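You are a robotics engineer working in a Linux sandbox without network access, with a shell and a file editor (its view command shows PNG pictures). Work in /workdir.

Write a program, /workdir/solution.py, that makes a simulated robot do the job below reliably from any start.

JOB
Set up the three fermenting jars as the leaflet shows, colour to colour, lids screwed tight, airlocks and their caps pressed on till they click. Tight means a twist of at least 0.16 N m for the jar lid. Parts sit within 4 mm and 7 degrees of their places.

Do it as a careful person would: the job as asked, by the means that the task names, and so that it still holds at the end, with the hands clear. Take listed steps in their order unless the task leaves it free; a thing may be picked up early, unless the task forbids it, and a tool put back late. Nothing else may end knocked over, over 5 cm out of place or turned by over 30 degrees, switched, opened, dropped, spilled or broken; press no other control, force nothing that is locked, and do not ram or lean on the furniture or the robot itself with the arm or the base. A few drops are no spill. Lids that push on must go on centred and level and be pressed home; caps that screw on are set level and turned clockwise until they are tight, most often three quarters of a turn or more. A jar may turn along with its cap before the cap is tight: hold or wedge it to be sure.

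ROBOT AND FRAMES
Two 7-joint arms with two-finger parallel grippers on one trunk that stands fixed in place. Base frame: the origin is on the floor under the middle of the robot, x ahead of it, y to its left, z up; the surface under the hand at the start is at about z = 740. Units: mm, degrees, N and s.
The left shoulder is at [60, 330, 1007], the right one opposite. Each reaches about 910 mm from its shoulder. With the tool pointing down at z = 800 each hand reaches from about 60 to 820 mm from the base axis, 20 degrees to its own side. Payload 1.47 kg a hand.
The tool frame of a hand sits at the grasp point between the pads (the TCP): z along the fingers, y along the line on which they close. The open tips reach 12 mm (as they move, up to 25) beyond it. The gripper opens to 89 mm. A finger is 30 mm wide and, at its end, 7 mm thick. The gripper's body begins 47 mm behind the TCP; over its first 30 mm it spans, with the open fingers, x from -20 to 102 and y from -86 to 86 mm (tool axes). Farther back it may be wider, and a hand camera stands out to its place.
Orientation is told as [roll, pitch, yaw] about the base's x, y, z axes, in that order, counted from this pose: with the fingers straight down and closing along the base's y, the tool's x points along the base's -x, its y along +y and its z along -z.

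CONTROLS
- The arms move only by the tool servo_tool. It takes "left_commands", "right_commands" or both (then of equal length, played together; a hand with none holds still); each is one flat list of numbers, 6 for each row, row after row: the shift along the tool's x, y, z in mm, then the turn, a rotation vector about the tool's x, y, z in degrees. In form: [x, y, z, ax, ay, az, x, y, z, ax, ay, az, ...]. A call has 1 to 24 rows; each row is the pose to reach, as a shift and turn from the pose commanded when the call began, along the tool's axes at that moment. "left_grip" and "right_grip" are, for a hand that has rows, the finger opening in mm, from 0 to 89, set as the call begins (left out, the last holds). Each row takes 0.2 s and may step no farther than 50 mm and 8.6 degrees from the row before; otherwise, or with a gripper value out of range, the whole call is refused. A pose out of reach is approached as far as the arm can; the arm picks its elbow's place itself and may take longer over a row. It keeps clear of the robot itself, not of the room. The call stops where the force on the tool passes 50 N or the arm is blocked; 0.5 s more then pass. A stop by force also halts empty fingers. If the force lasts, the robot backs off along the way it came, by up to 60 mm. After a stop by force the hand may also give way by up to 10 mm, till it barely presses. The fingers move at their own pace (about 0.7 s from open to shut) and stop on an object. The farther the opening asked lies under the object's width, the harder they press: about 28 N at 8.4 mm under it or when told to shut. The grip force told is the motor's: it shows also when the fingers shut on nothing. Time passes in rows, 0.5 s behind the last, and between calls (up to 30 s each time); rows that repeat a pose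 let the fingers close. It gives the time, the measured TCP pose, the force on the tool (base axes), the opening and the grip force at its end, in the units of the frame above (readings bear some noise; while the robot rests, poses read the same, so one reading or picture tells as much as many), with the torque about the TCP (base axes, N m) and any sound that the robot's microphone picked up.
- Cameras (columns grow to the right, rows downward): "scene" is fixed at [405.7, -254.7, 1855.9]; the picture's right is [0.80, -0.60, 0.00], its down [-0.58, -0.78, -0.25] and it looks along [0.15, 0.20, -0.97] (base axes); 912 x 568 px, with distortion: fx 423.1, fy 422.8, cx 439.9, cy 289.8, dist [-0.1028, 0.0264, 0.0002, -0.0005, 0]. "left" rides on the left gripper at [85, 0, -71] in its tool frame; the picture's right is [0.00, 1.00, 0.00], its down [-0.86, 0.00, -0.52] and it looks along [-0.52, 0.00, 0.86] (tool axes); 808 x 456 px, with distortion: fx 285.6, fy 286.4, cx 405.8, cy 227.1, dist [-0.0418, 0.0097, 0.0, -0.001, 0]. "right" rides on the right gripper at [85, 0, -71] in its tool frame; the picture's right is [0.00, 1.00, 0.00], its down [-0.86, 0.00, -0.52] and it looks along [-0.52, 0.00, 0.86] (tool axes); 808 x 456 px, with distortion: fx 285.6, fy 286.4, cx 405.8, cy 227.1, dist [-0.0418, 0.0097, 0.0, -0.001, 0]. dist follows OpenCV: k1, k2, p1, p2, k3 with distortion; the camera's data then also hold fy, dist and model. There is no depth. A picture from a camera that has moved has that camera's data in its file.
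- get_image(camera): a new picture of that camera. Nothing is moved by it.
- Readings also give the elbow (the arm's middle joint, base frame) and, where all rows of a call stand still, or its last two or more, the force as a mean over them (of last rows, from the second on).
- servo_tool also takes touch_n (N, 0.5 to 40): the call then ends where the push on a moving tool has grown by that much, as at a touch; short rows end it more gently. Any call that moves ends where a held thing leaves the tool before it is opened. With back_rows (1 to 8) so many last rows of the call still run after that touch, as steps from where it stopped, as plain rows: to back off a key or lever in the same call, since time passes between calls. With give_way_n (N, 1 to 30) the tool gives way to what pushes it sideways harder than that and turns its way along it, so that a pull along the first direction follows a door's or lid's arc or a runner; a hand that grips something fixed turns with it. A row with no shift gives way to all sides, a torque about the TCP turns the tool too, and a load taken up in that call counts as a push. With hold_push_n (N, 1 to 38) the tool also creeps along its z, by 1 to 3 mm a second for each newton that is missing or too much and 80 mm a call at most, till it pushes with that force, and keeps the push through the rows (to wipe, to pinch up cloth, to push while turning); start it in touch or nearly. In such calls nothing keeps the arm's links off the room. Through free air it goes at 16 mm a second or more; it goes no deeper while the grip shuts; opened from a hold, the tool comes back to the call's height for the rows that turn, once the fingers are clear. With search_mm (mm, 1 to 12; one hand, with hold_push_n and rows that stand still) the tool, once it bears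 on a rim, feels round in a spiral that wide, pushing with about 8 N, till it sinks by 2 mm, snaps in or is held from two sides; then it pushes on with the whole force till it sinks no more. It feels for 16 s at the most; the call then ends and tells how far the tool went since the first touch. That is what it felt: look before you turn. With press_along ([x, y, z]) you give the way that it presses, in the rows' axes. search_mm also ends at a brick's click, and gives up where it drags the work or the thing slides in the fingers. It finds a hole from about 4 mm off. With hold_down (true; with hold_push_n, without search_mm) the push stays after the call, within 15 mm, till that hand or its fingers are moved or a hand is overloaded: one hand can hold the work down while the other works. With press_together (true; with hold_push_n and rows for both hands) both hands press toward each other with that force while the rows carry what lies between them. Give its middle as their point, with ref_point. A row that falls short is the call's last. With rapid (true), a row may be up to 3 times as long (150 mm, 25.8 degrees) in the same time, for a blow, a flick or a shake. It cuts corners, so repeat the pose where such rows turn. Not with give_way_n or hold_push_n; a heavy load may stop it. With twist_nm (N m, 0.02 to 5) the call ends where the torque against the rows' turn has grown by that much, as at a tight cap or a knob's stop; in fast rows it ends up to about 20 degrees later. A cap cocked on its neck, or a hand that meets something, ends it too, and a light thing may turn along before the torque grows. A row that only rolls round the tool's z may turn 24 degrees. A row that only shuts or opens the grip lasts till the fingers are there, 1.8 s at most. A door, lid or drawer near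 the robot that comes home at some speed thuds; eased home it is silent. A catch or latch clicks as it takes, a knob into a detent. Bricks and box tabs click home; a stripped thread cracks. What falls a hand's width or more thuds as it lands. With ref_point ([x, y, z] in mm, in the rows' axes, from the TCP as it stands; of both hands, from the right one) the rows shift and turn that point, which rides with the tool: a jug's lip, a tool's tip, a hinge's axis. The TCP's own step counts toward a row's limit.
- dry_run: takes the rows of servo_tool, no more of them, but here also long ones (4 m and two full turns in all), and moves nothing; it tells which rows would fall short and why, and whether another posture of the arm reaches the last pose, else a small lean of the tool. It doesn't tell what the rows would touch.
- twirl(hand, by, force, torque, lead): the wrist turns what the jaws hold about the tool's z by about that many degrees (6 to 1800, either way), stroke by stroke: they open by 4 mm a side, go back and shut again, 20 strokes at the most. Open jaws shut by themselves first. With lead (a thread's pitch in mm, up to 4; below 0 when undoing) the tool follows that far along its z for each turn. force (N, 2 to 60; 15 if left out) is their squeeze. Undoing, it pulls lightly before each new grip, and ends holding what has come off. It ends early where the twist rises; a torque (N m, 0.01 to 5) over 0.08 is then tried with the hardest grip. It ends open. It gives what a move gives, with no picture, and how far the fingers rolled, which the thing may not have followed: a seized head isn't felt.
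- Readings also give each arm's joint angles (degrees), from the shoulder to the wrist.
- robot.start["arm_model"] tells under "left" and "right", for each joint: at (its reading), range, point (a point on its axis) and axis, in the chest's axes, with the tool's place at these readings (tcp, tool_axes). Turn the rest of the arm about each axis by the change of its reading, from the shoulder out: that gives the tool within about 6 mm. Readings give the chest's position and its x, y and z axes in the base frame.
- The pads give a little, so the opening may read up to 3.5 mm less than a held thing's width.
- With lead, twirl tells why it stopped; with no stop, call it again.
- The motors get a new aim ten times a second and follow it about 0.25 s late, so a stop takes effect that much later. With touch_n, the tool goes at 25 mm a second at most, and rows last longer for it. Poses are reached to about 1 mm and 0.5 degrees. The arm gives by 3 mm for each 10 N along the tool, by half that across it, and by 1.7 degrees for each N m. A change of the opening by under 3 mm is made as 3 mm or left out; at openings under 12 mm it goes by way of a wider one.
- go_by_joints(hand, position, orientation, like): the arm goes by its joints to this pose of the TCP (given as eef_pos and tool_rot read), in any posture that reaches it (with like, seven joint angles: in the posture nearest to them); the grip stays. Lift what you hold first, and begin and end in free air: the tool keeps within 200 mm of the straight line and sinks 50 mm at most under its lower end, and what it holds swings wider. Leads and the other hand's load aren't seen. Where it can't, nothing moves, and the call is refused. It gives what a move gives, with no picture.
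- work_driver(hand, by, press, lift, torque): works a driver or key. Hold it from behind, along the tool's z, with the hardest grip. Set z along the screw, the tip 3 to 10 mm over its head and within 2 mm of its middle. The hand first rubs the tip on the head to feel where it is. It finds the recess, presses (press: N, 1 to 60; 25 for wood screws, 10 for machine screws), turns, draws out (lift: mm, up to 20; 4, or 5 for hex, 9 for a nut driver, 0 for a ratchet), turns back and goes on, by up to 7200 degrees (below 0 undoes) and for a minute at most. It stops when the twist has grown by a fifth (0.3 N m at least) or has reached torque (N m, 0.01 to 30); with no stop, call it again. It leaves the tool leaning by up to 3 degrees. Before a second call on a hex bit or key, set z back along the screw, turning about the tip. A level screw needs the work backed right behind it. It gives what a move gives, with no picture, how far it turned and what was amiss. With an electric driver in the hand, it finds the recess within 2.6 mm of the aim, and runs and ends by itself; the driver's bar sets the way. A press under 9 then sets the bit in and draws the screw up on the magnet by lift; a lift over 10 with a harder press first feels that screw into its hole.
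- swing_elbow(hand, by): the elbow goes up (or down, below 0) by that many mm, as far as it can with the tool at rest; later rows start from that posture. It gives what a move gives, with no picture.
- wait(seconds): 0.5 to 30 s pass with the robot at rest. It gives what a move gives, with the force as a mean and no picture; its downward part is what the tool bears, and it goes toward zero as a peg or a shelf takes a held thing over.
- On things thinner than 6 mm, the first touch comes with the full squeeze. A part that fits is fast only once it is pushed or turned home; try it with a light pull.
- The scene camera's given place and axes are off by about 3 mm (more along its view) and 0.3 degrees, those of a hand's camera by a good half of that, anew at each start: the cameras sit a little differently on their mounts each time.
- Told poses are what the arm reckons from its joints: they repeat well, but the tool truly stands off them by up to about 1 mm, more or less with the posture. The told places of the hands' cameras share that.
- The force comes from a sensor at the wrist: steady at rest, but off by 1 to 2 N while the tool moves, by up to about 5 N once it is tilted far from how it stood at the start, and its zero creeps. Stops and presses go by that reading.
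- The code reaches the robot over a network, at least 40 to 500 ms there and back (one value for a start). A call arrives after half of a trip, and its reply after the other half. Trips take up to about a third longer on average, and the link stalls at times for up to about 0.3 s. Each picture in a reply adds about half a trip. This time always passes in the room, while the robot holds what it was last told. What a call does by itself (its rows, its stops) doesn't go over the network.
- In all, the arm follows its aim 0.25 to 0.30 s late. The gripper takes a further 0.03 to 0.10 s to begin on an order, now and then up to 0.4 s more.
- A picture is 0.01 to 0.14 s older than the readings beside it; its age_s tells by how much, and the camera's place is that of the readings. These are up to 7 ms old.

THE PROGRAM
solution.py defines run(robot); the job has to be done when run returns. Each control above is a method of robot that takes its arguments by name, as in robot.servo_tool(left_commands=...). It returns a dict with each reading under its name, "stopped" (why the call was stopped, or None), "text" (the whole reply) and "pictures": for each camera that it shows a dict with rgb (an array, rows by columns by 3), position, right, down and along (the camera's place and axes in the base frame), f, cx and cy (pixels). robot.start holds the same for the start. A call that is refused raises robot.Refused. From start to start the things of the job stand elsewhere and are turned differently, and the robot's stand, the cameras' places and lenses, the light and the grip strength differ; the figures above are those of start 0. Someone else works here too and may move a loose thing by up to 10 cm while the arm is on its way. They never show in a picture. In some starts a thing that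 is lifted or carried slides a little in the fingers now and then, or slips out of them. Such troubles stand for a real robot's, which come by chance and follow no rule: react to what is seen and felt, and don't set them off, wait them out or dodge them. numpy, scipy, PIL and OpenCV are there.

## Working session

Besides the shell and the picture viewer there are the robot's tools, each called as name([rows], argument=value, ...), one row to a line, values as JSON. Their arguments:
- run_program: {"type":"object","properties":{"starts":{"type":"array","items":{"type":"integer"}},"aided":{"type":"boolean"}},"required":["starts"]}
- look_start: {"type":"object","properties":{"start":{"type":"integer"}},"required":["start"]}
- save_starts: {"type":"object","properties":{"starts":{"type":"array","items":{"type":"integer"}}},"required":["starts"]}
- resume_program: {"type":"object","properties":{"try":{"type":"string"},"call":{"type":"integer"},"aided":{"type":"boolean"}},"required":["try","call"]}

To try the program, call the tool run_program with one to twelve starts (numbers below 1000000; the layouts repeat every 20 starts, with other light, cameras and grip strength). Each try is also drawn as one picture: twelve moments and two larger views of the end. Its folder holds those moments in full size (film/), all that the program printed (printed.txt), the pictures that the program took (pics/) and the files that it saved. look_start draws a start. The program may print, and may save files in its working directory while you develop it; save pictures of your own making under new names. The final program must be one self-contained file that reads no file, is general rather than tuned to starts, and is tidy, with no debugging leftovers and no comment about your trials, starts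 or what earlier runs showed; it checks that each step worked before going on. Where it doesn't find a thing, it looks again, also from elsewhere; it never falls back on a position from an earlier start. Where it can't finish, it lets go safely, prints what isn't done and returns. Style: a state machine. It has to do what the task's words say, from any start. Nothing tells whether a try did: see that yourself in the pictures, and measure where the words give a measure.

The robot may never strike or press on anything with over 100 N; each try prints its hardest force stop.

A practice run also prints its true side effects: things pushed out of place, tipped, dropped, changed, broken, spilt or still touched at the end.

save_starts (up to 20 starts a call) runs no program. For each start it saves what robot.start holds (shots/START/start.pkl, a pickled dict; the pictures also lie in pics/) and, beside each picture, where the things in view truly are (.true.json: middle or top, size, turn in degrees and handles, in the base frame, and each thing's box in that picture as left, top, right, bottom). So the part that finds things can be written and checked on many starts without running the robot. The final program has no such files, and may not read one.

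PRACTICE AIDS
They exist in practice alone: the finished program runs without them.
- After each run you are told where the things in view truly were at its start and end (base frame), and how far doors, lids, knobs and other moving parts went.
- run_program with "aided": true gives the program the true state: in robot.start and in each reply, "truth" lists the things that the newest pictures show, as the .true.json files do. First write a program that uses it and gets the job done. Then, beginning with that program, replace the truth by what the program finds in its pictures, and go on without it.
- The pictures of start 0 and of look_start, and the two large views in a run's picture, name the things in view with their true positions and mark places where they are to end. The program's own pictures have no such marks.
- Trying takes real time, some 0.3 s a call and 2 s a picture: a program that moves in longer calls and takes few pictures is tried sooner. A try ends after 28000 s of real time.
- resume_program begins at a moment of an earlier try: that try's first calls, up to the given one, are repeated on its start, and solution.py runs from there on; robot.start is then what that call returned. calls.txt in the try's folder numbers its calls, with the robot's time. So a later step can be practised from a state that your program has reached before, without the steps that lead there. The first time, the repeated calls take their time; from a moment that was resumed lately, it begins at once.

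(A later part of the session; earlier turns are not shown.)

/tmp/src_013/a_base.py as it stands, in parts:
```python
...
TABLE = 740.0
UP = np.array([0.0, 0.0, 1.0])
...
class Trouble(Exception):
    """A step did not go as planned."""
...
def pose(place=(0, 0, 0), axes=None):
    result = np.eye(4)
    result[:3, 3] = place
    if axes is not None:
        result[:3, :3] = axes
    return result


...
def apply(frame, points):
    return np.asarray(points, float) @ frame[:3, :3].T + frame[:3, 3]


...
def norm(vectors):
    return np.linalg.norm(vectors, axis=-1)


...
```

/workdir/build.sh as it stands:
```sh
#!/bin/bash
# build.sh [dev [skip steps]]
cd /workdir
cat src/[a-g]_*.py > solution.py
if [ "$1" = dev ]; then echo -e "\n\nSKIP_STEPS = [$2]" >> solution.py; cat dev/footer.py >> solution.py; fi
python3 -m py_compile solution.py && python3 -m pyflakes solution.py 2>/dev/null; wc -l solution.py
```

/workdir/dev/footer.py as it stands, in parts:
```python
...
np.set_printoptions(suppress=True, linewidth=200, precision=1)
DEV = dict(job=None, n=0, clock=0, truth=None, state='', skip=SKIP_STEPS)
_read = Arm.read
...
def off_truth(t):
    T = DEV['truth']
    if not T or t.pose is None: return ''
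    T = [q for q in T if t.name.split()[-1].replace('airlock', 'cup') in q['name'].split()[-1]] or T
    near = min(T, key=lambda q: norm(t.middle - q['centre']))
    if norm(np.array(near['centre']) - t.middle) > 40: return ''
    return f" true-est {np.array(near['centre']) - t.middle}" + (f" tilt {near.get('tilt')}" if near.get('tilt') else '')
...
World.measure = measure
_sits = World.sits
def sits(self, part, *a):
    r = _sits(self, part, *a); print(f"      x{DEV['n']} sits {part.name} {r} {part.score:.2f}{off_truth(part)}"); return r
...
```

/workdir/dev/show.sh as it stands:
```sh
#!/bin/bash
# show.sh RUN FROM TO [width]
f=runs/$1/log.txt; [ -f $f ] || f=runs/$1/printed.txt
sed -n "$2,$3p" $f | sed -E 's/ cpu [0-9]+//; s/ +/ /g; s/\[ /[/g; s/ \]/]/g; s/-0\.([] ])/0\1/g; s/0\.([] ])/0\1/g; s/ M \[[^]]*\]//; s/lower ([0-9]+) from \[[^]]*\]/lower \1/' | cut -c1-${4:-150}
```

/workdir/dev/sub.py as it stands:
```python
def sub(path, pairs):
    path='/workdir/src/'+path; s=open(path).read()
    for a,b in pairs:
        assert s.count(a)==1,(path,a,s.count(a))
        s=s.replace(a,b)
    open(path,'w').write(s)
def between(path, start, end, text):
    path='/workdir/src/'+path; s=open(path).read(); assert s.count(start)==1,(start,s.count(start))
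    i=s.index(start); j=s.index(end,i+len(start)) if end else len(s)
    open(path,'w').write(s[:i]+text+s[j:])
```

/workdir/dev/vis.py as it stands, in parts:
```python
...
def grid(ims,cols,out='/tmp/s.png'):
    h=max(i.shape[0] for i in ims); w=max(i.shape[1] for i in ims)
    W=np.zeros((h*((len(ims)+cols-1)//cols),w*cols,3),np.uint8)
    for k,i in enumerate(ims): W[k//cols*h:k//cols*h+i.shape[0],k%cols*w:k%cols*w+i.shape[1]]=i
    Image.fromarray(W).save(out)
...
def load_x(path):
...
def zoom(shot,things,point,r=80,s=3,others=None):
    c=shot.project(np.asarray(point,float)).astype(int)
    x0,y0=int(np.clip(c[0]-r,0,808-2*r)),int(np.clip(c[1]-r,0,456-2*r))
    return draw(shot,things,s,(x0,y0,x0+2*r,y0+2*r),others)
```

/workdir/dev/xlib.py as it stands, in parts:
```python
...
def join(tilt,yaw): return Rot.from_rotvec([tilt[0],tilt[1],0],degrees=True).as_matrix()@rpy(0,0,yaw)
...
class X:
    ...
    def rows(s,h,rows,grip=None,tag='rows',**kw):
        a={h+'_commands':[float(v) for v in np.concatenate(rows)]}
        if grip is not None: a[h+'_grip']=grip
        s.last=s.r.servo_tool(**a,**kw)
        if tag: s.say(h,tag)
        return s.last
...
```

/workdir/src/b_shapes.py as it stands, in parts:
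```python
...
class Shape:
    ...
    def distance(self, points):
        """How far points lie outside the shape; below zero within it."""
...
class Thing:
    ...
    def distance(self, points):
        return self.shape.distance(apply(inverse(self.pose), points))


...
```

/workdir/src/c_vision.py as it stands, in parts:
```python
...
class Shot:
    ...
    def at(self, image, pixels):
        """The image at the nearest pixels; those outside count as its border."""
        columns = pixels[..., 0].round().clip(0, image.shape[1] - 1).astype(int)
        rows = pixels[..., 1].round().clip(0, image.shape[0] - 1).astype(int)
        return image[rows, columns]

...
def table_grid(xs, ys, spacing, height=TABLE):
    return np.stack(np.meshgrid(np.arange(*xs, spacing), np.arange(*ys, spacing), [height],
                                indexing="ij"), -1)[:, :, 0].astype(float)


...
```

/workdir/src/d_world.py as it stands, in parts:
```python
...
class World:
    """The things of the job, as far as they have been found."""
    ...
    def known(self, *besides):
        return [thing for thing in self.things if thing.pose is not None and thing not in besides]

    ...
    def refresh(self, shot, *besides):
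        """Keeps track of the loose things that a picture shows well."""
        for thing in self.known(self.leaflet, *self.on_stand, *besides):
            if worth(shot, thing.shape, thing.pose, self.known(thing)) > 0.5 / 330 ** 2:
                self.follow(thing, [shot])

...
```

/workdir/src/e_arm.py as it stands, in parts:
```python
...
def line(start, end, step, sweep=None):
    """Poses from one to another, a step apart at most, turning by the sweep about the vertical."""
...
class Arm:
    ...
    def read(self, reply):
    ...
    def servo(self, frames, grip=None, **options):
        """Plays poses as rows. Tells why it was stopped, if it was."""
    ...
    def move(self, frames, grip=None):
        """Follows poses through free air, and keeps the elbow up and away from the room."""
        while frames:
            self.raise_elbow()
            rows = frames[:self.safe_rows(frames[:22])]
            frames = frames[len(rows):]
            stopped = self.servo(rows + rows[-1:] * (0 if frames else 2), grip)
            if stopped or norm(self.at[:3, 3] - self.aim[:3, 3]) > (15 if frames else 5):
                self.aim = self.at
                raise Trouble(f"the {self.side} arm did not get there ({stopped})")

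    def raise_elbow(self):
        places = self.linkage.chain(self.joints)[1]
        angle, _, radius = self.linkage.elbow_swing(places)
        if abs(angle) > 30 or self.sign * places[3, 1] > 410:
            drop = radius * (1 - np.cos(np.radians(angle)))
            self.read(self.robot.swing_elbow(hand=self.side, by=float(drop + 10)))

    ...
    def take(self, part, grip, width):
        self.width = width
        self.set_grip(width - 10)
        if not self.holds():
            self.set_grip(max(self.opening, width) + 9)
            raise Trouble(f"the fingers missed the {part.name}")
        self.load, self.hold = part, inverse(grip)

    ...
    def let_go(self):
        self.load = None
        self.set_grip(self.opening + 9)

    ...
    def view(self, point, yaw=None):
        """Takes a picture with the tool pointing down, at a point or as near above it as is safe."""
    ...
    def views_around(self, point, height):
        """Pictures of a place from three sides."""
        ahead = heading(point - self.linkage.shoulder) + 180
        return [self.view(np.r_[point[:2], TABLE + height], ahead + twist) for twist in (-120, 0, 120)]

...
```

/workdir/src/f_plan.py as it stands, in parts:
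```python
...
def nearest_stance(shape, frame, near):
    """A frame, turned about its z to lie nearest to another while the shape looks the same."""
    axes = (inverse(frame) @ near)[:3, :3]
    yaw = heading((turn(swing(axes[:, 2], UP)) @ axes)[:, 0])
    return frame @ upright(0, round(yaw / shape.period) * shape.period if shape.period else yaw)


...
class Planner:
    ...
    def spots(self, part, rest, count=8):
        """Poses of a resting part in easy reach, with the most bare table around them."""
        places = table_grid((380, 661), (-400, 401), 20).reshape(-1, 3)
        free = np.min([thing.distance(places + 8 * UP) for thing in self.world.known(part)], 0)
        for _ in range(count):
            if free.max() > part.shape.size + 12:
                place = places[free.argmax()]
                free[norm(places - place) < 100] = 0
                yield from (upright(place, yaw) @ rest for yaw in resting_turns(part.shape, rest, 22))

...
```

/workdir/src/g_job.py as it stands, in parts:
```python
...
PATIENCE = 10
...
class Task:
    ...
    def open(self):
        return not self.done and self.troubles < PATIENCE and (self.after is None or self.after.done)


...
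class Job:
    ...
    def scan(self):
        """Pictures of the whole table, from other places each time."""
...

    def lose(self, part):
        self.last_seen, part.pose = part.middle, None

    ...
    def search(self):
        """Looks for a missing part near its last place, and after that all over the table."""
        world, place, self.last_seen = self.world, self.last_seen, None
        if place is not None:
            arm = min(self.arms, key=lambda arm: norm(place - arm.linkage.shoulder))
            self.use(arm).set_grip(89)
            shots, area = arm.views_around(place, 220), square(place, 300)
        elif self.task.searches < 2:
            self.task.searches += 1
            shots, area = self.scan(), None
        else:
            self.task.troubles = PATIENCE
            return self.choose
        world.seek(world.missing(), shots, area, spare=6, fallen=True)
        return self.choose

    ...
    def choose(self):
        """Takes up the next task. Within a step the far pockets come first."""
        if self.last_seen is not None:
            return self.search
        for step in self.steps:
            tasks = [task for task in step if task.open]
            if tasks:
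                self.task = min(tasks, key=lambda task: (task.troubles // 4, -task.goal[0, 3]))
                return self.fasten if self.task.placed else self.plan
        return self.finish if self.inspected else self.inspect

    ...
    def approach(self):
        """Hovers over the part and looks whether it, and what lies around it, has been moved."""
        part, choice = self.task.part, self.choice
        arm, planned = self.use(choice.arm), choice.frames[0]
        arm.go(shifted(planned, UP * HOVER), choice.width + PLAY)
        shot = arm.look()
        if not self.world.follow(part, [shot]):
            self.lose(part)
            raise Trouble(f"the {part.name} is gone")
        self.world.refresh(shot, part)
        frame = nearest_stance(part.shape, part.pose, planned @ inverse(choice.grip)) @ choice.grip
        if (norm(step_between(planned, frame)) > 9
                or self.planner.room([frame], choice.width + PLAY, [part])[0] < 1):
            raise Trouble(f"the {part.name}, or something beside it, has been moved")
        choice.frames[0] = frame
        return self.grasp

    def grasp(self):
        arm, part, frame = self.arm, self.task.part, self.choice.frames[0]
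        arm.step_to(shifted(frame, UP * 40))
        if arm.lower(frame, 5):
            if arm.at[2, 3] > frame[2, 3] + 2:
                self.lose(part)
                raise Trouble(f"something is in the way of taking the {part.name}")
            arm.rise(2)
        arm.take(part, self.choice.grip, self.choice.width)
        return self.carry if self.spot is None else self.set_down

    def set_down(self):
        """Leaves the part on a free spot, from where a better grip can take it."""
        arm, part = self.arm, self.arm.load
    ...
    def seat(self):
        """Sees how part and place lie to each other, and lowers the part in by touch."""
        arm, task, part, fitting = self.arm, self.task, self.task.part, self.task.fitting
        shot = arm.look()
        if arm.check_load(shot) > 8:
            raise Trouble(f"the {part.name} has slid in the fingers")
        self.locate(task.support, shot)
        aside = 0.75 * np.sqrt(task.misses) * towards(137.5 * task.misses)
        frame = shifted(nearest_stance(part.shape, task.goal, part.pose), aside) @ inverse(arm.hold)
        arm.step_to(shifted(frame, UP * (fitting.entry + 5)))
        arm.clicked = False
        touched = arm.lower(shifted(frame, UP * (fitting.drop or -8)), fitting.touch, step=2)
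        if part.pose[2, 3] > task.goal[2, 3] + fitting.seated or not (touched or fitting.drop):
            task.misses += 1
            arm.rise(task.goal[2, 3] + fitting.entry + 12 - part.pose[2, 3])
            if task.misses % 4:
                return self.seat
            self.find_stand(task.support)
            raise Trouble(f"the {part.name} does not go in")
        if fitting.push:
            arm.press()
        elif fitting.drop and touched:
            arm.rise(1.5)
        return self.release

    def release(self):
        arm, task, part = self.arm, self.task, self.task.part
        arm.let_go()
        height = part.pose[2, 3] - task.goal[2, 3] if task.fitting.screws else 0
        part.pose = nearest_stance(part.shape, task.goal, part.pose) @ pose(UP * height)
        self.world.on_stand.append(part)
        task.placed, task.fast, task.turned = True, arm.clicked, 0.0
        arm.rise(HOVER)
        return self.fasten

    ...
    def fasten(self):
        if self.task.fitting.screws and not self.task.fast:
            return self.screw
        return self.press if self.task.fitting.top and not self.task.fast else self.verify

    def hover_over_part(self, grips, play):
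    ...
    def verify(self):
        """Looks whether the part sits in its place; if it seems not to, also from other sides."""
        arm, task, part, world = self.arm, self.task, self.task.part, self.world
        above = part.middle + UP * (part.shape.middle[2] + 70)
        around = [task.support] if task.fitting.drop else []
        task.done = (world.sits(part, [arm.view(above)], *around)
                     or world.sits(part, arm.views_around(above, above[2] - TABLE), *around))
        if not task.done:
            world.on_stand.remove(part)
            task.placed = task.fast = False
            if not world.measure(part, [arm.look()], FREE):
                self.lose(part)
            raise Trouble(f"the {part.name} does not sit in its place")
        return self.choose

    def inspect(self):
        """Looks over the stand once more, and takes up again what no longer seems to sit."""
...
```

```bash
cd /workdir; export OMP_NUM_THREADS=1; rm -rf /tmp/src_014; cp -r src /tmp/src_014; python3 - <<'E'
exec(open('dev/sub.py').read())
sub('e_arm.py',[("""            stopped = self.servo(rows + rows[-1:] * (0 if frames else 2), grip)
            if stopped or norm(self.at[:3, 3] - self.aim[:3, 3]) > (15 if frames else 5):
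""","""            stopped = self.servo(rows + rows[-1:] * (0 if frames else 2), grip)
            if not (stopped or frames) and 3 < self.shortfall() < 15:
                self.aim = self.at
                stopped = self.servo(line(self.aim, rows[-1], 20) + rows[-1:] * 2)
            if stopped or self.shortfall() > (15 if frames else 5):
"""),
("""    def raise_elbow(self):""","""    def shortfall(self):
        return norm(self.at[:3, 3] - self.aim[:3, 3])

    def raise_elbow(self):""")])
sub('f_plan.py',[('''        """Poses of a resting part in easy reach, with the most bare table around them."""
        places = table_grid((380, 661), (-400, 401), 20).reshape(-1, 3)
        free = np.min([thing.distance(places + 8 * UP) for thing in self.world.known(part)], 0)
        for _ in range(count):
            if free.max() > part.shape.size + 12:
                place = places[free.argmax()]
                free[norm(places - place) < 100] = 0
''','''        """Poses of a resting part in easy reach, with bare table around them, and near the stand."""
        places = table_grid((400, 661), (-400, 401), 20).reshape(-1, 3)
        free = np.min([thing.distance(places + 8 * UP) for thing in self.world.known(part)], 0)
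        free -= part.shape.size
        appeal = np.where(free > 12, free.clip(0, 90) - 0.1 * norm(places - self.world.stand.middle), -np.inf)
        for _ in range(count):
            if appeal.max() > -np.inf:
                place = places[appeal.argmax()]
                appeal[norm(places - place) < 100] = -np.inf
''')])
sub('g_job.py',[
("""        self.world.refresh(shot, part)
        frame = nearest_stance(part.shape, part.pose, planned""","""        self.world.refresh(shot, part)
        snap(part, [shot], self.world.known(part))
        frame = nearest_stance(part.shape, part.pose, planned"""),
("""        arm.take(part, self.choice.grip, self.choice.width)
""","""        arm.take(part, self.choice.grip, self.choice.width)
        if arm.opening > arm.width + 1.5 and self.task.troubles < 3:
            arm.let_go()
            raise Trouble(f"the {part.name} sat askew in the fingers")
"""),
("(fitting.drop or -8)","(fitting.drop or -4 - fitting.touch)"),
('''        """Looks for a missing part near its last place, and after that all over the table."""
        world, place, self.last_seen = self.world, self.last_seen, None
''','''        """Looks for a missing part near its last place, all over the table, and where it belongs."""
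        world, task, place, self.last_seen = self.world, self.task, self.last_seen, None
'''),
("""        elif self.task.searches < 2:
            self.task.searches += 1
            shots, area = self.scan(), None
        else:
            self.task.troubles = PATIENCE
            return self.choose
""","""        elif task.searches < 2:
            task.searches += 1
            shots, area = self.scan(), None
        elif task.searches == 2 and task.part and task.part.pose is None:
            task.searches += 1
            self.note_placed(task.goal)
            return self.verify
        else:
            task.troubles = PATIENCE
            return self.choose
"""),
("""        part.pose = nearest_stance(part.shape, task.goal, part.pose) @ pose(UP * height)
        self.world.on_stand.append(part)
        task.placed, task.fast, task.turned = True, arm.clicked, 0.0
""","""        self.note_placed(nearest_stance(part.shape, task.goal, part.pose) @ pose(UP * height))
        task.fast = arm.clicked or not (task.fitting.screws or task.fitting.top)
"""),
("""    def lose(self, part):
""","""    def note_placed(self, frame):
        task = self.task
        task.part.pose, task.placed, task.turned = frame, True, 0.0
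        task.fast = not (task.fitting.screws or task.fitting.top)
        self.world.on_stand.append(task.part)

    def lose(self, part):
"""),
("""        task.fast = arm.clicked or not (task.fitting.screws or task.fitting.top)
""","""        task.fast |= arm.clicked and not task.fitting.screws
"""),
("""        if self.task.fitting.screws and not self.task.fast:
            return self.screw
        return self.press if self.task.fitting.top and not self.task.fast else self.verify
""","""        if self.task.fast:
            return self.verify
        return self.screw if self.task.fitting.screws else self.press
"""),
("""        task.done = (world.sits(part, [arm.view(above)], *around)
                     or world.sits(part, arm.views_around(above, above[2] - TABLE), *around))
        if not task.done:
            world.on_stand.remove(part)
            task.placed = task.fast = False
""","""        if not (world.sits(part, [arm.view(above)], *around)
                or world.sits(part, arm.views_around(above, above[2] - TABLE), *around)):
            world.on_stand.remove(part)
            task.placed = False
"""),
("""            raise Trouble(f"the {part.name} does not sit in its place")
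        return self.choose
""","""            raise Trouble(f"the {part.name} does not sit in its place")
        task.done = task.fast
        return self.choose
"""),
])
s=open('dev/footer.py').read()
s=s.replace("DEV = dict(","""import builtins
def print(*a, **k):
    with open('log.txt', 'a') as f: builtins.print(*a, file=f, **k)
    if str(a[0]).startswith(('Trouble', 'Not done')): builtins.print(f"{DEV['clock']:.0f}", str(' '.join(map(str, a)))[:90])
DEV = dict(""",1)
s=s.replace("_sits = World.sits","""_snap = snap
def snap(thing, shots, others):
    before = thing.pose; _snap(thing, shots, others); d = apply(thing.pose, thing.shape.middle) - apply(before, thing.shape.middle)
    if norm(d) > 0.8: print(f"      snap {thing.name} {d}{off_truth(thing)}")
_sits = World.sits""",1)
open('dev/footer.py','w').write(s)
E
./build.sh dev; grep -n "did not get there" -B12 -A6 runs/014_start3/printed.txt | cut -c1-170 | tail -22
```

```text
1980 solution.py
266-      * ['heard: snap']
267-      lower 28 from [ 0.8  0.1 28. ] to [ 1.8 -0.4 26.8] touch True  F [-1.6 -0.2  3.3] M [0.18, 0.08, -0.01] o 15.6
--
293-      x85 measure purple airlock True 0.40 moved [-0.1 -0.1  0.1] [-0. -0.  0.]
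294-Trouble: the purple cap does not go in
295-   857 recover r [594.5 101.6 991.9] yaw -21 lean 1 o 39.1 j [33, 56, 22, 30, -18, 94, -115]
296-   864 carry r [601.  102.  943.5] yaw -167 lean 17 o 39.1 j [42, 34, -2, 78, -9, 53, 32]
297-      x86 in hand purple cap [ 0.1 -0.   0.8  0.  -0.4  0. ] score 0.43
298-      x86 measure purple airlock False 0.06 moved [0. 0. 0.] [0. 0. 0.]
299-      lower 12 from [-0.1  0.3 22.9] to [0.7 0.3 7.7] touch False part-goal [-0.6  0.1 -0.3] F [-2.3 -3.  11.9] M [0.02, 0.19, 0.04] o 39.1
300-   870 seat r [598.4 100.8 934.8] yaw -167 lean 17 o 39.1 j [42, 34, -2, 80, -9, 51, 33]
301-      x87 in hand purple cap [ 0.3 -0.   1.   0.  -0.6  0. ] score 0.48
302-      x87 measure purple airlock False 0.06 moved [0. 0. 0.] [0. 0. 0.]
303-      lower 12 from [ 0.2  0.4 21.8] to [ 1.1  1.8 12.6] touch True part-goal [2.6 1.1 4.6] F [ 0.1 -1.3  0.6] M [0.08, 0.08, 0.04] o 39.1
304-   875 seat r [601.6 102.  928. ] yaw -167 lean 18 o 39.1 j [42, 34, -2, 81, -9, 48, 33]
305:Trouble: the right arm did not get there (None)
306-   886 recover r [ 471.7 -459.3 1068.5] yaw 162 lean 1 o 48.5 j [9, -10, -24, 110, -4, 79, 4]
307-      x88 measure stand True 0.46 moved [-0.9 -1.5 -0. ] [0. 0. 0.] true-est [0.8 1.8 0.1]
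308-      x88 measure purple cap True 0.58 moved [-0.1  0.3  0.1] [0. 0. 0.]
309-      lower 5 from [ 0.2  0.3 14.7] to [ 0.7 -0.8  5.8] touch True  F [-0.3 -0.7  1.1] M [0.17, -0.02, 0.01] o 15.6
310-      * ['heard: snap']
311-      lower 28 from [ 0.7 -0.8 28. ] to [ 1.5 -1.3 27.2] touch True  F [-1.3 -0.3  2.7] M [0.21, 0.04, 0.0] o 15.6
```

```bash
cd /workdir; export OMP_NUM_THREADS=1; python3 - <<'E'
exec(open('dev/sub.py').read())
sub('g_job.py',[("""            return self.search
        plans =""","""            return self.search
        task.searches = 0
        plans =""")])
E
./build.sh dev
```

```text
1981 solution.py
```

run_program(starts=[2,6,11,12,13,14], aided=true)

```text
start 2: the simulator could not run this start; take another

start 6: the program ran to its end; ended at 1906 s after 817 calls; force stops 0; side effects: none; picture: runs/015_start6/film.png
truly, at the start (base frame, mm): jar stand middle [475.0, -140.0, 755.0], turned 161.0 degrees; cabbage jar middle [721.0, 193.0, 778.0], turned -113.0 degrees; pickling weight middle [797.0, 33.0, 752.0], turned -17.0 degrees; airlock bell middle [666.0, -472.0, 755.0], turned -42.0 degrees; beetroot jar middle [733.0, 361.0, 778.0], turned 91.0 degrees; pickling weight middle [910.0, 251.0, 752.0], turned -175.0 degrees; airlock bell middle [650.0, -414.0, 755.0], turned 60.0 degrees; carrot jar middle [470.0, 10.0, 778.0], turned 72.0 degrees; pickling weight middle [407.0, 83.0, 752.0], turned -176.0 degrees; airlock bell middle [466.0, -302.0, 755.0], turned 160.0 degrees; wooden tamper middle [699.0, 33.0, 799.0], turned 129.0 degrees; date slate middle [718.0, -209.0, 770.0], turned -112.0 degrees; jar lid middle [628.0, 311.0, 751.0], turned 15.0 degrees; airlock cup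 middle [440.0, -423.0, 757.0], turned 63.0 degrees; airlock cap middle [621.0, -317.0, 746.0], turned 163.0 degrees; jar lid middle [638.0, 113.0, 751.0], turned 13.0 degrees
truly, at the end (base frame, mm): jar stand middle [475.0, -140.0, 755.0], turned 160.0 degrees; cabbage jar middle [546.0, -170.0, 790.0], turned -110.0 degrees; pickling weight middle [473.0, -145.0, 812.0], turned -22.0 degrees; beetroot jar middle [473.0, -144.0, 790.0], turned 71.0 degrees; pickling weight middle [401.0, -121.0, 812.0], turned 118.0 degrees; carrot jar middle [402.0, -118.0, 790.0], turned -19.0 degrees; pickling weight middle [546.0, -173.0, 812.0], turned 152.0 degrees; airlock bell middle [539.0, 0.0, 755.0], turned -43.0 degrees; wooden tamper middle [347.0, -98.0, 811.0], turned 81.0 degrees; date slate middle [655.0, -250.0, 748.0], turned -53.0 degrees; jar lid middle [546.0, -170.0, 828.0], turned -104.0 degrees; airlock cup middle [546.0, -170.0, 865.0], turned -50.0 degrees; airlock cap middle [546.0, -170.0, 898.0], turned 173.0 degrees; jar lid middle [473.0, -144.0, 828.0], turned -113.0 degrees; airlock cup middle [473.0, -144.0, 865.0], turned 117.0 degrees; airlock cap middle [473.0, -144.0, 898.0], turned 151.0 degrees
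202 Trouble: the right arm did not get there (stopped in row 7 (right hand): the held thing le
395 Trouble: the green lid does not go in
816 Trouble: the right arm did not get there (stopped in row 11 (right hand): the held thing l
979 Trouble: the bell does not go in
1025 Trouble: the bell does not go in
1072 Trouble: the bell does not go in
1119 Trouble: the bell does not go in
1167 Trouble: the bell does not go in
1215 Trouble: the bell does not go in
1263 Trouble: the bell does not go in
1309 Trouble: the bell does not go in
1355 Trouble: the bell does not go in
1401 Trouble: the bell does not go in
1502 Trouble: the right arm did not get there (stopped in row 5 (right hand): the held thing le
1530 Trouble: the slate is gone
1564 Trouble: the slate is gone
1595 Trouble: the slate is gone
1628 Trouble: the slate is gone
1661 Trouble: the slate is gone
1693 Trouble: the slate is gone
1725 Trouble: the slate is gone
1756 Trouble: the slate is gone
1788 Trouble: the slate is gone
1827 Trouble: the right arm did not get there (stopped in row 4 (right hand): the held thing le
1905 Not done: the bell for the orange airlock.
1905 Not done: the orange cap for the orange airlock.
1905 Not done: the slate for the stand.

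start 11: the program ran to its end; ended at 927 s after 406 calls; force stops 0; side effects: none; picture: runs/015_start11/film.png
truly, at the start (base frame, mm): jar stand middle [499.0, -185.0, 755.0], turned 2.0 degrees; cabbage jar middle [411.0, 54.0, 778.0], turned -11.0 degrees; pickling weight middle [710.0, -47.0, 752.0], turned 26.0 degrees; airlock bell middle [454.0, -416.0, 755.0], turned 54.0 degrees; beetroot jar middle [781.0, 364.0, 778.0], turned 169.0 degrees; pickling weight middle [401.0, 222.0, 752.0], turned 172.0 degrees; airlock bell middle [852.0, -177.0, 755.0], turned -114.0 degrees; carrot jar middle [824.0, 123.0, 778.0], turned -132.0 degrees; pickling weight middle [517.0, 255.0, 752.0], turned -115.0 degrees; airlock bell middle [553.0, -292.0, 755.0], turned 156.0 degrees; wooden tamper middle [635.0, -84.0, 799.0], turned 12.0 degrees; date slate middle [765.0, -165.0, 770.0], turned -54.0 degrees; jar lid middle [677.0, 24.0, 751.0], turned 78.0 degrees; airlock cup middle [579.0, -416.0, 757.0], turned 134.0 degrees; airlock cap middle [756.0, -241.0, 746.0], turned -32.0 degrees; jar lid middle [472.0, -42.0, 751.0], turned -49.0 degrees
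truly, at the end (base frame, mm): jar stand middle [499.0, -185.0, 755.0], turned 2.0 degrees; cabbage jar middle [423.0, -181.0, 790.0], turned -87.0 degrees; pickling weight middle [574.0, -175.0, 812.0], turned -15.0 degrees; airlock bell middle [575.0, -177.0, 878.0], turned 87.0 degrees; beetroot jar middle [499.0, -179.0, 790.0], turned -178.0 degrees; pickling weight middle [498.0, -176.0, 812.0], turned 162.0 degrees; carrot jar middle [575.0, -177.0, 790.0], turned -88.0 degrees; pickling weight middle [422.0, -181.0, 812.0], turned -173.0 degrees; airlock bell middle [498.0, -178.0, 878.0], turned 144.0 degrees; wooden tamper middle [635.0, -176.0, 811.0], turned -16.0 degrees; date slate middle [361.0, -184.0, 782.0], turned 2.0 degrees; jar lid middle [423.0, -181.0, 828.0], turned -7.0 degrees; airlock cup middle [423.0, -181.0, 865.0], turned 137.0 degrees; airlock cap middle [423.0, -181.0, 898.0], turned -60.0 degrees; jar lid middle [499.0, -179.0, 828.0], turned -164.0 degrees; airlock cup middle [499.0, -179.0, 865.0], turned 99.0 degrees
368 Trouble: the fingers missed the purple lid
374 Trouble: the purple lid, or something beside it, has been moved

start 12: the program ran to its end; ended at 935 s after 398 calls; force stops 0; side effects: none; picture: runs/015_start12/film.png
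truly, at the start (base frame, mm): jar stand middle [486.0, -72.0, 755.0], turned 6.0 degrees; cabbage jar middle [358.0, 143.0, 778.0], turned -133.0 degrees; pickling weight middle [705.0, 73.0, 752.0], turned -87.0 degrees; airlock bell middle [648.0, -186.0, 755.0], turned -75.0 degrees; beetroot jar middle [806.0, 151.0, 778.0], turned 133.0 degrees; pickling weight middle [557.0, 376.0, 752.0], turned -128.0 degrees; airlock bell middle [649.0, -384.0, 755.0], turned 25.0 degrees; carrot jar middle [487.0, 50.0, 778.0], turned -3.0 degrees; pickling weight middle [673.0, 175.0, 752.0], turned 110.0 degrees; airlock bell middle [879.0, -445.0, 755.0], turned 114.0 degrees; wooden tamper middle [700.0, -97.0, 799.0], turned -57.0 degrees; date slate middle [634.0, 51.0, 770.0], turned -107.0 degrees; jar lid middle [728.0, 326.0, 751.0], turned -73.0 degrees; airlock cup middle [560.0, -469.0, 757.0], turned 173.0 degrees; airlock cap middle [579.0, -627.0, 746.0], turned -45.0 degrees; jar lid middle [579.0, 231.0, 751.0], turned -129.0 degrees
truly, at the end (base frame, mm): jar stand middle [486.0, -71.0, 755.0], turned 5.0 degrees; cabbage jar middle [410.0, -73.0, 790.0], turned -83.0 degrees; pickling weight middle [412.0, -75.0, 812.0], turned -141.0 degrees; beetroot jar middle [486.0, -67.0, 790.0], turned -174.0 degrees; pickling weight middle [561.0, -60.0, 812.0], turned -149.0 degrees; carrot jar middle [562.0, -60.0, 790.0], turned 6.0 degrees; pickling weight middle [484.0, -65.0, 812.0], turned 101.0 degrees; wooden tamper middle [621.0, -54.0, 811.0], turned -67.0 degrees; date slate middle [348.0, -78.0, 782.0], turned 5.0 degrees; jar lid middle [410.0, -73.0, 828.0], turned 178.0 degrees; airlock cup middle [410.0, -73.0, 865.0], turned 163.0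 degrees; airlock cap middle [410.0, -73.0, 898.0], turned 20.0 degrees; jar lid middle [486.0, -67.0, 828.0], turned 133.0 degrees; airlock cup middle [486.0, -67.0, 865.0], turned -85.0 degrees; airlock cap middle [486.0, -67.0, 898.0], turned 140.0 degrees; jar lid middle [562.0, -60.0, 827.0], turned -43.0 degrees

start 13: the program ran to its end; ended at 802 s after 365 calls; force stops 0; side effects: none; picture: runs/015_start13/film.png
truly, at the start (base frame, mm): jar stand middle [517.0, -60.0, 755.0], turned -2.0 degrees; cabbage jar middle [567.0, 61.0, 778.0], turned -13.0 degrees; pickling weight middle [666.0, 52.0, 752.0], turned -172.0 degrees; airlock bell middle [604.0, -363.0, 755.0], turned 116.0 degrees; beetroot jar middle [702.0, 401.0, 778.0], turned 176.0 degrees; pickling weight middle [926.0, 237.0, 752.0], turned 82.0 degrees; airlock bell middle [796.0, -273.0, 755.0], turned 8.0 degrees; carrot jar middle [585.0, 265.0, 778.0], turned -72.0 degrees; pickling weight middle [427.0, 62.0, 752.0], turned 6.0 degrees; airlock bell middle [573.0, -155.0, 755.0], turned 148.0 degrees; wooden tamper middle [708.0, -233.0, 799.0], turned 33.0 degrees; date slate middle [510.0, -173.0, 770.0], turned 95.0 degrees; jar lid middle [342.0, 187.0, 751.0], turned -89.0 degrees; airlock cup middle [839.0, -449.0, 757.0], turned -39.0 degrees; airlock cap middle [492.0, -295.0, 746.0], turned 3.0 degrees; jar lid middle [459.0, 175.0, 751.0], turned -101.0 degrees
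truly, at the end (base frame, mm): jar stand middle [518.0, -60.0, 755.0], turned -3.0 degrees; cabbage jar middle [442.0, -52.0, 790.0], turned -3.0 degrees; pickling weight middle [519.0, -59.0, 812.0], turned -158.0 degrees; beetroot jar middle [519.0, -56.0, 790.0], turned 177.0 degrees; pickling weight middle [441.0, -50.0, 812.0], turned 4.0 degrees; airlock bell middle [796.0, -273.0, 755.0], turned 8.0 degrees; carrot jar middle [595.0, -58.0, 790.0], turned -93.0 degrees; pickling weight middle [593.0, -60.0, 812.0], turned -7.0 degrees; airlock bell middle [519.0, -56.0, 878.0], turned 127.0 degrees; wooden tamper middle [653.0, -63.0, 811.0], turned 2.0 degrees; date slate middle [380.0, -48.0, 782.0], turned -3.0 degrees; jar lid middle [442.0, -52.0, 828.0], turned -177.0 degrees; airlock cup middle [839.0, -449.0, 757.0], turned -39.0 degrees; airlock cap middle [492.0, -295.0, 746.0], turned 3.0 degrees; jar lid middle [519.0, -56.0, 828.0], turned 151.0 degrees; airlock cup middle [519.0, -56.0, 865.0], turned -95.0 degrees
534 Trouble: no grip takes the green airlock to its place
538 Trouble: no grip takes the green airlock to its place
540 Trouble: no grip takes the green airlock to its place
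543 Trouble: no grip takes the green airlock to its place
546 Trouble: no grip takes the green airlock to its place
550 Trouble: no grip takes the green airlock to its place
553 Trouble: no grip takes the green airlock to its place
556 Trouble: no grip takes the green airlock to its place
559 Trouble: no grip takes the green airlock to its place
562 Trouble: no grip takes the green airlock to its place
660 Trouble: the right arm did not get there (stopped in row 6 (right hand): the held thing le
802 Not done: the green airlock for the green lid.
802 Not done: the bell for the green airlock.
802 Not done: the green cap for the green airlock.

start 14: the program ran to its end; ended at 952 s after 390 calls; force stops 0; side effects: none; picture: runs/015_start14/film.png
truly, at the start (base frame, mm): jar stand middle [590.0, 0.0, 755.0], turned -90.0 degrees; cabbage jar middle [835.0, 262.0, 778.0], turned 82.0 degrees; pickling weight middle [694.0, -53.0, 752.0], turned 103.0 degrees; airlock bell middle [654.0, -415.0, 755.0], turned -56.0 degrees; beetroot jar middle [651.0, 355.0, 778.0], turned 99.0 degrees; pickling weight middle [553.0, 291.0, 752.0], turned -59.0 degrees; airlock bell middle [632.0, -300.0, 755.0], turned 75.0 degrees; carrot jar middle [778.0, 421.0, 778.0], turned 16.0 degrees; pickling weight middle [754.0, 322.0, 752.0], turned -170.0 degrees; airlock bell middle [412.0, -354.0, 755.0], turned -106.0 degrees; wooden tamper middle [463.0, -56.0, 799.0], turned -5.0 degrees; date slate middle [642.0, 256.0, 770.0], turned 177.0 degrees; jar lid middle [668.0, 451.0, 751.0], turned -157.0 degrees; airlock cup middle [742.0, -162.0, 757.0], turned 32.0 degrees; airlock cap middle [534.0, -365.0, 746.0], turned 24.0 degrees; jar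 lid middle [460.0, 34.0, 751.0], turned 61.0 degrees
truly, at the end (base frame, mm): jar stand middle [590.0, 0.0, 755.0], turned -91.0 degrees; cabbage jar middle [596.0, 75.0, 790.0], turned 89.0 degrees; beetroot jar middle [594.0, 0.0, 790.0], turned 0.0 degrees; airlock bell middle [662.0, -254.0, 755.0], turned 67.0 degrees; carrot jar middle [595.0, -76.0, 790.0], turned -91.0 degrees; pickling weight middle [597.0, -78.0, 812.0], turned 131.0 degrees; wooden tamper middle [593.0, -137.0, 811.0], turned -111.0 degrees; date slate middle [595.0, 138.0, 782.0], turned -91.0 degrees; jar lid middle [596.0, 75.0, 828.0], turned 40.0 degrees; airlock cup middle [596.0, 75.0, 865.0], turned -62.0 degrees; airlock cap middle [596.0, 75.0, 898.0], turned 66.0 degrees; jar lid middle [594.0, 0.0, 828.0], turned -145.0 degrees; airlock cup middle [622.0, -203.0, 757.0], turned -126.0 degrees; airlock cap middle [387.0, -133.0, 746.0], turned -63.0 degrees; jar lid middle [595.0, -76.0, 828.0], turned -114.0 degrees; airlock cup middle [595.0, -76.0, 865.0], turned -61.0 degrees
636 Trouble: the left arm did not get there (stopped in row 5 (left hand): the held thing left
659 Trouble: no grip takes the purple airlock to its place
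665 Trouble: no grip takes the purple airlock to its place
669 Trouble: no grip takes the purple airlock to its place
672 Trouble: no grip takes the purple airlock to its place
675 Trouble: no grip takes the purple airlock to its place
679 Trouble: no grip takes the purple airlock to its place
683 Trouble: no grip takes the purple airlock to its place
689 Trouble: no grip takes the purple airlock to its place
693 Trouble: no grip takes the purple airlock to its place
744 Trouble: the fingers missed the bell
749 Trouble: the bell, or something beside it, has been moved
952 Not done: the purple airlock for the purple lid.
952 Not done: the bell for the purple airlock.
952 Not done: the purple cap for the purple airlock.
```

```bash
cd /workdir; ls runs | tail -6; n=$(grep -n "held thing" runs/015_start6/log.txt | cut -d: -f1 | tr '\n' ' '); echo $n; grep -n "Trouble" runs/015_start6/log.txt | cut -c1-60 | head -8; a=$(grep -n "^Trouble" runs/015_start6/log.txt | sed -n 3p | cut -d: -f1); dev/show.sh 015_start6 $((a-8)) $((a+62)) 160
```

```text
015_start11
015_start12
015_start13
015_start14
015_start2
015_start6
42 43 246 247 528 529 602 603
43:Trouble: the right arm did not get there (stopped in row 
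120:Trouble: the green lid does not go in
247:Trouble: the right arm did not get there (stopped in row
309:Trouble: the bell does not go in
328:Trouble: the bell does not go in
347:Trouble: the bell does not go in
366:Trouble: the bell does not go in
386:Trouble: the bell does not go in
 x73 sits orange airlock True 0.40
 799 verify r [401.3 -118. 971.7] yaw -33 lean 0 o 42.8 j [22, -13, 9, 130, 3, 63, -117]
== 799 bell at [465.8 -303.9 755.2] -> green airlock: right w 18.8 cost 0.0 leans [0, 0] psi [-4, -7]
 x74 measure bell True 0.45 moved [0.1 0.8 0] [0 0 0] true-est [0.1 1. -0.2]
 807 approach r [465.3 -305.2 852.8] yaw -180 lean 0 o 32.8 j [-3, -2, 7, 139, 0, 43, 4]
 lower 5 to [0.4 -0.3 -0.6] touch False F [-0.1 -0.3 0.3] o 32.8
 814 grasp r [466.3 -303.3 786.8] yaw 180 lean 0 o 18.8 j [-3, 8, 6, 142, -2, 30, 5]
 * ['heard: thud', 'stopped in row 11 (right hand): the held thing left the tool; the commanded pose is now the measured one']
Trouble: the right arm did not get there (stopped in row 11 (right hand): the held thing left the tool; the commanded pose is now the measured one)
 820 recover r [515.1 -222.4 1026.5] yaw -174 lean 0 o 9.6 j [2, -2, 11, 109, 1, 73, 6]
 seek bell [503. -272.] 0.40 TIPPED 90
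 836 search r [514.9 -222.4 959.7] yaw -47 lean 0 o 88.8 j [2, 0, 11, 118, 0, 62, -120]
== 836 bell at [649.3 -415.4 755.2] -> green airlock: right w 18.8 cost 0.0 leans [0, 0] psi [-37, -7]
 x78 measure bell True 0.48 moved [0.7 0.4 0] [0 0 0] true-est [0 1. -0.2]
 846 approach r [649.2 -415.6 852.6] yaw 135 lean 0 o 32.8 j [1, 31, -12, 94, 7, 56, 32]
 lower 5 to [0 -0.2 -0.6] touch False F [-0.4 -0.2 0.3] o 32.8
 852 grasp r [650 -415.2 786.9] yaw 135 lean 0 o 18.8 j [1, 37, -10, 96, 9, 48, 31]
 858 carry r [543.8 -171. 960.4] yaw -169 lean 0 o 18.8 j [15, 8, 3, 108, 0, 64, 7]
 x79 in hand bell [-0.3 0 -0.2 0 -0.8 0] score 0.45 true-est [-0.5 -0.1 0.5] tilt 1
 x79 measure green airlock True 0.28 moved [0.4 0.1 0.1] [0 0 0] true-est [0.5 0 -0.2]
 lower 4 to [0 0 0.5] touch False part-goal [0 -0.1 22.] F [-0.5 -0.2 0.1] o 18.8
 863 seat r [545.3 -171.1 928.2] yaw -169 lean 1 o 18.8 j [15, 9, 3, 112, -1, 58, 8]
 x80 sits bell True 0.19 true-est [-0.5 0 3.6]
 868 verify r [545. -170.9 959.8] yaw -168 lean 0 o 28.0 j [15, 8, 3, 108, 0, 63, 7]
== 868 bell at [665.7 -472.6 755.1] -> purple airlock: right w 18.8 cost 0.0 leans [0, 0] psi [13, 0]
 x81 measure bell True 0.41 moved [-0.1 0 0] [0 0 0] true-est [0.4 0.6 -0.1]
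 872 approach r [664.6 -473.6 853.1] yaw 180 lean 0 o 32.8 j [-8, 36, -8, 86, 5, 58, -16]
 lower 5 to [0.2 0.1 0.1] touch False F [-0.9 0 0.6] o 32.8
 879 grasp r [665.8 -472.5 787.5] yaw 180 lean 1 o 18.8 j [-8, 42, -6, 88, 6, 51, -17]
 884 carry r [473.9 -145. 961.3] yaw -156 lean 0 o 18.8 j [14, -3, 10, 121, 1, 62, -1]
 x82 in hand bell [0 0.1 0 0 0.1 0] score 0.44 true-est [0.1 0 0.7]
 x82 measure purple airlock True 0.28 moved [-0.2 0.2 0.1] [0 0 0]
 lower 4 to [0.2 0.6 0.6] touch False part-goal [0.4 0.5 22.1] F [-0.7 -0.1 0.7] o 18.8
 890 seat r [473.6 -144.1 928.5] yaw -156 lean 0 o 18.8 j [14, -1, 10, 124, 0, 56, 0]
 x83 sits bell True 0.24 true-est [0.7 0.8 3.6]
 895 verify r [473.1 -144.2 960] yaw -156 lean 0 o 28.0 j [14, -3, 10, 121, 0, 61, 0]
== 895 bell at [503.9 -271.8 749.3] -> orange airlock: right w 18.8 cost 3.1 leans [50, 40] psi [-46, -63] VIA [540 0 740]
 x84 measure bell True 0.24 moved [-2. 0.3 0] [0 0 -0.5] true-est [1.1 0.4 0.7] tilt 90
 x84 measure green cap True 0.57 moved [-1.3 0.1 0] [0 0 0] true-est [1.5 0.5 0.3]
 x84 measure slate True 0.47 moved [-1.6 0.6 0] [0 0 -1.3] true-est [1.3 0.7 0.1]
 900 approach r [488.4 -265.2 836.7] yaw 161 lean 50 o 32.8 j [-38, -2, 53, 151, -118, 28, 146]
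 lower 5 to [-0.4 -0.3 0.6] touch False F [-0.2 -0.4 0.7] o 32.8
 906 grasp r [485.5 -266. 770.7] yaw 160 lean 50 o 18.4 j [-37, 19, 52, 151, -128, 48, 151]
 x85 in hand bell [0.1 0 1. 0 0.2 0] score 0.37 true-est [1. -1.1 -0.1] tilt 178
 lower 4 to [0.6 0 6.4] touch True part-goal [138.8 118.6 -118.8] F [-0.6 0.7 1.1] o 18.4
 922 set_down r [556.3 -15.3 838.1] yaw 135 lean 40 o 27.6 j [10, 45, 14, 79, 27, 77, 55]
== 922 bell at [540 0 755.1] -> orange airlock: right w 18.8 cost 0.0 leans [0, 0] psi [-5, -5]
 x86 measure bell False 0.19 moved [0 0 0] [0 0 0] true-est [2. -1. -0.1] tilt 180
 seek bell [541. -2.] 0.22
 x86 measure green cap True 0.64 moved [1.5 -1.5 0] [0 0 0] true-est [0.1 2. 0.3]
 928 approach r [540.4 0.5 852.2] yaw -150 lean 0 o 32.8 j [20, 30, 17, 98, -10, 55, 11]
 lower 5 to [0 -0.3 -0.8] touch False F [-0.4 0.2 0.6] o 32.8
 934 grasp r [541.2 -1.7 786.7] yaw -150 lean 0 o 18.8 j [21, 35, 16, 100, -12, 46, 12]
 938 carry r [402.5 -119.4 959.3] yaw -154 lean 0 o 18.8 j [14, -13, 16, 131, 4, 61, 2]
 x87 in hand bell [-0.2 0.1 -0.2 0 0.3 0] score 0.47 true-est [0.7 0.5 0.5] tilt 180
 x87 measure orange airlock True 0.37 moved [0 -0.2 -0.1] [0 0 0]
 lower 4 to [-0.1 0.4 9.4] touch True part-goal [-0.2 0 30.9] F [-0.7 0.2 0.8] o 18.8
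 945 seat r [401. -118.7 960.1] yaw -153 lean 1 o 18.8 j [14, -13, 17, 131, 4, 62, 2]
 x88 in hand bell [0 0 -0.1 0 0.1 0] score 0.47 true-est [1.2 0.2 0.6] tilt 179
 x88 measure orange airlock True 0.33 moved [-0.1 0.1 0] [0 0 0]
 lower 4 to [0.5 0.4 9.5] touch True part-goal [-0.3 0.9 31.] F [-0.9 0.4 0.7] o 18.8
 951 seat r [401.4 -118. 960.1] yaw -154 lean 1 o 18.8 j [14, -12, 16, 131, 4, 62, 2]
 x89 in hand bell [-0.1 0.1 -0.2 0 0.1 0] score 0.47 true-est [1.1 0.3 0.4] tilt 179
 x89 measure orange airlock True 0.35 moved [0.2 0 0] [0 0 0]
 lower 4 to [0.3 -0.9 9.6] touch True part-goal [0.5 -1.7 31.1] F [-0.6 0.2 0.7] o 18.8
 958 seat r [401.7 -120.1 960.2] yaw -154 lean 0 o 18.8 j [14, -13, 16, 131, 4, 62, 1]
 x90 in hand bell [0.1 0 0 0 0 0] score 0.47 true-est [0.5 0.3 0.3] tilt 180
 x90 measure orange airlock True 0.32 moved [-0.1 0.1 -0.1] [0 0 0]
 lower 4 to [0.1 -0.6 9.6] touch True part-goal [0.9 0.1 31.1] F [-0.6 0.2 1.] o 18.8
 x93 measure orange airlock True 0.42 moved [0.3 0.1 0.3] [0 0 0]
Trouble: the bell does not go in
```

```bash
cd /workdir; export OMP_NUM_THREADS=1; cat > /tmp/b.py <<'E'
exec(open('/workdir/dev/vis.py').read())
ims=[]
for run,n,c in [('015_start6',75,(504,-272,749)),('015_start6',76,(504,-272,749)),('015_start6',77,(504,-272,749)),('015_start6',84,(504,-272,749)),('015_start6',85,(541,-1,778)),('015_start6',86,(541,-1,755)),('015_start6',81,(666,-472,755)),('015_start6',87,None),('015_start6',82,None)]:
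    shot,w,d=load_x(f'/workdir/runs/{run}/x{n:03d}')
    c=d['part'].middle if c is None else c
    ims.append(zoom(shot,[],c,45,4))
grid(ims,5)
E
python3 /tmp/b.py
```

```text
(no output)
```

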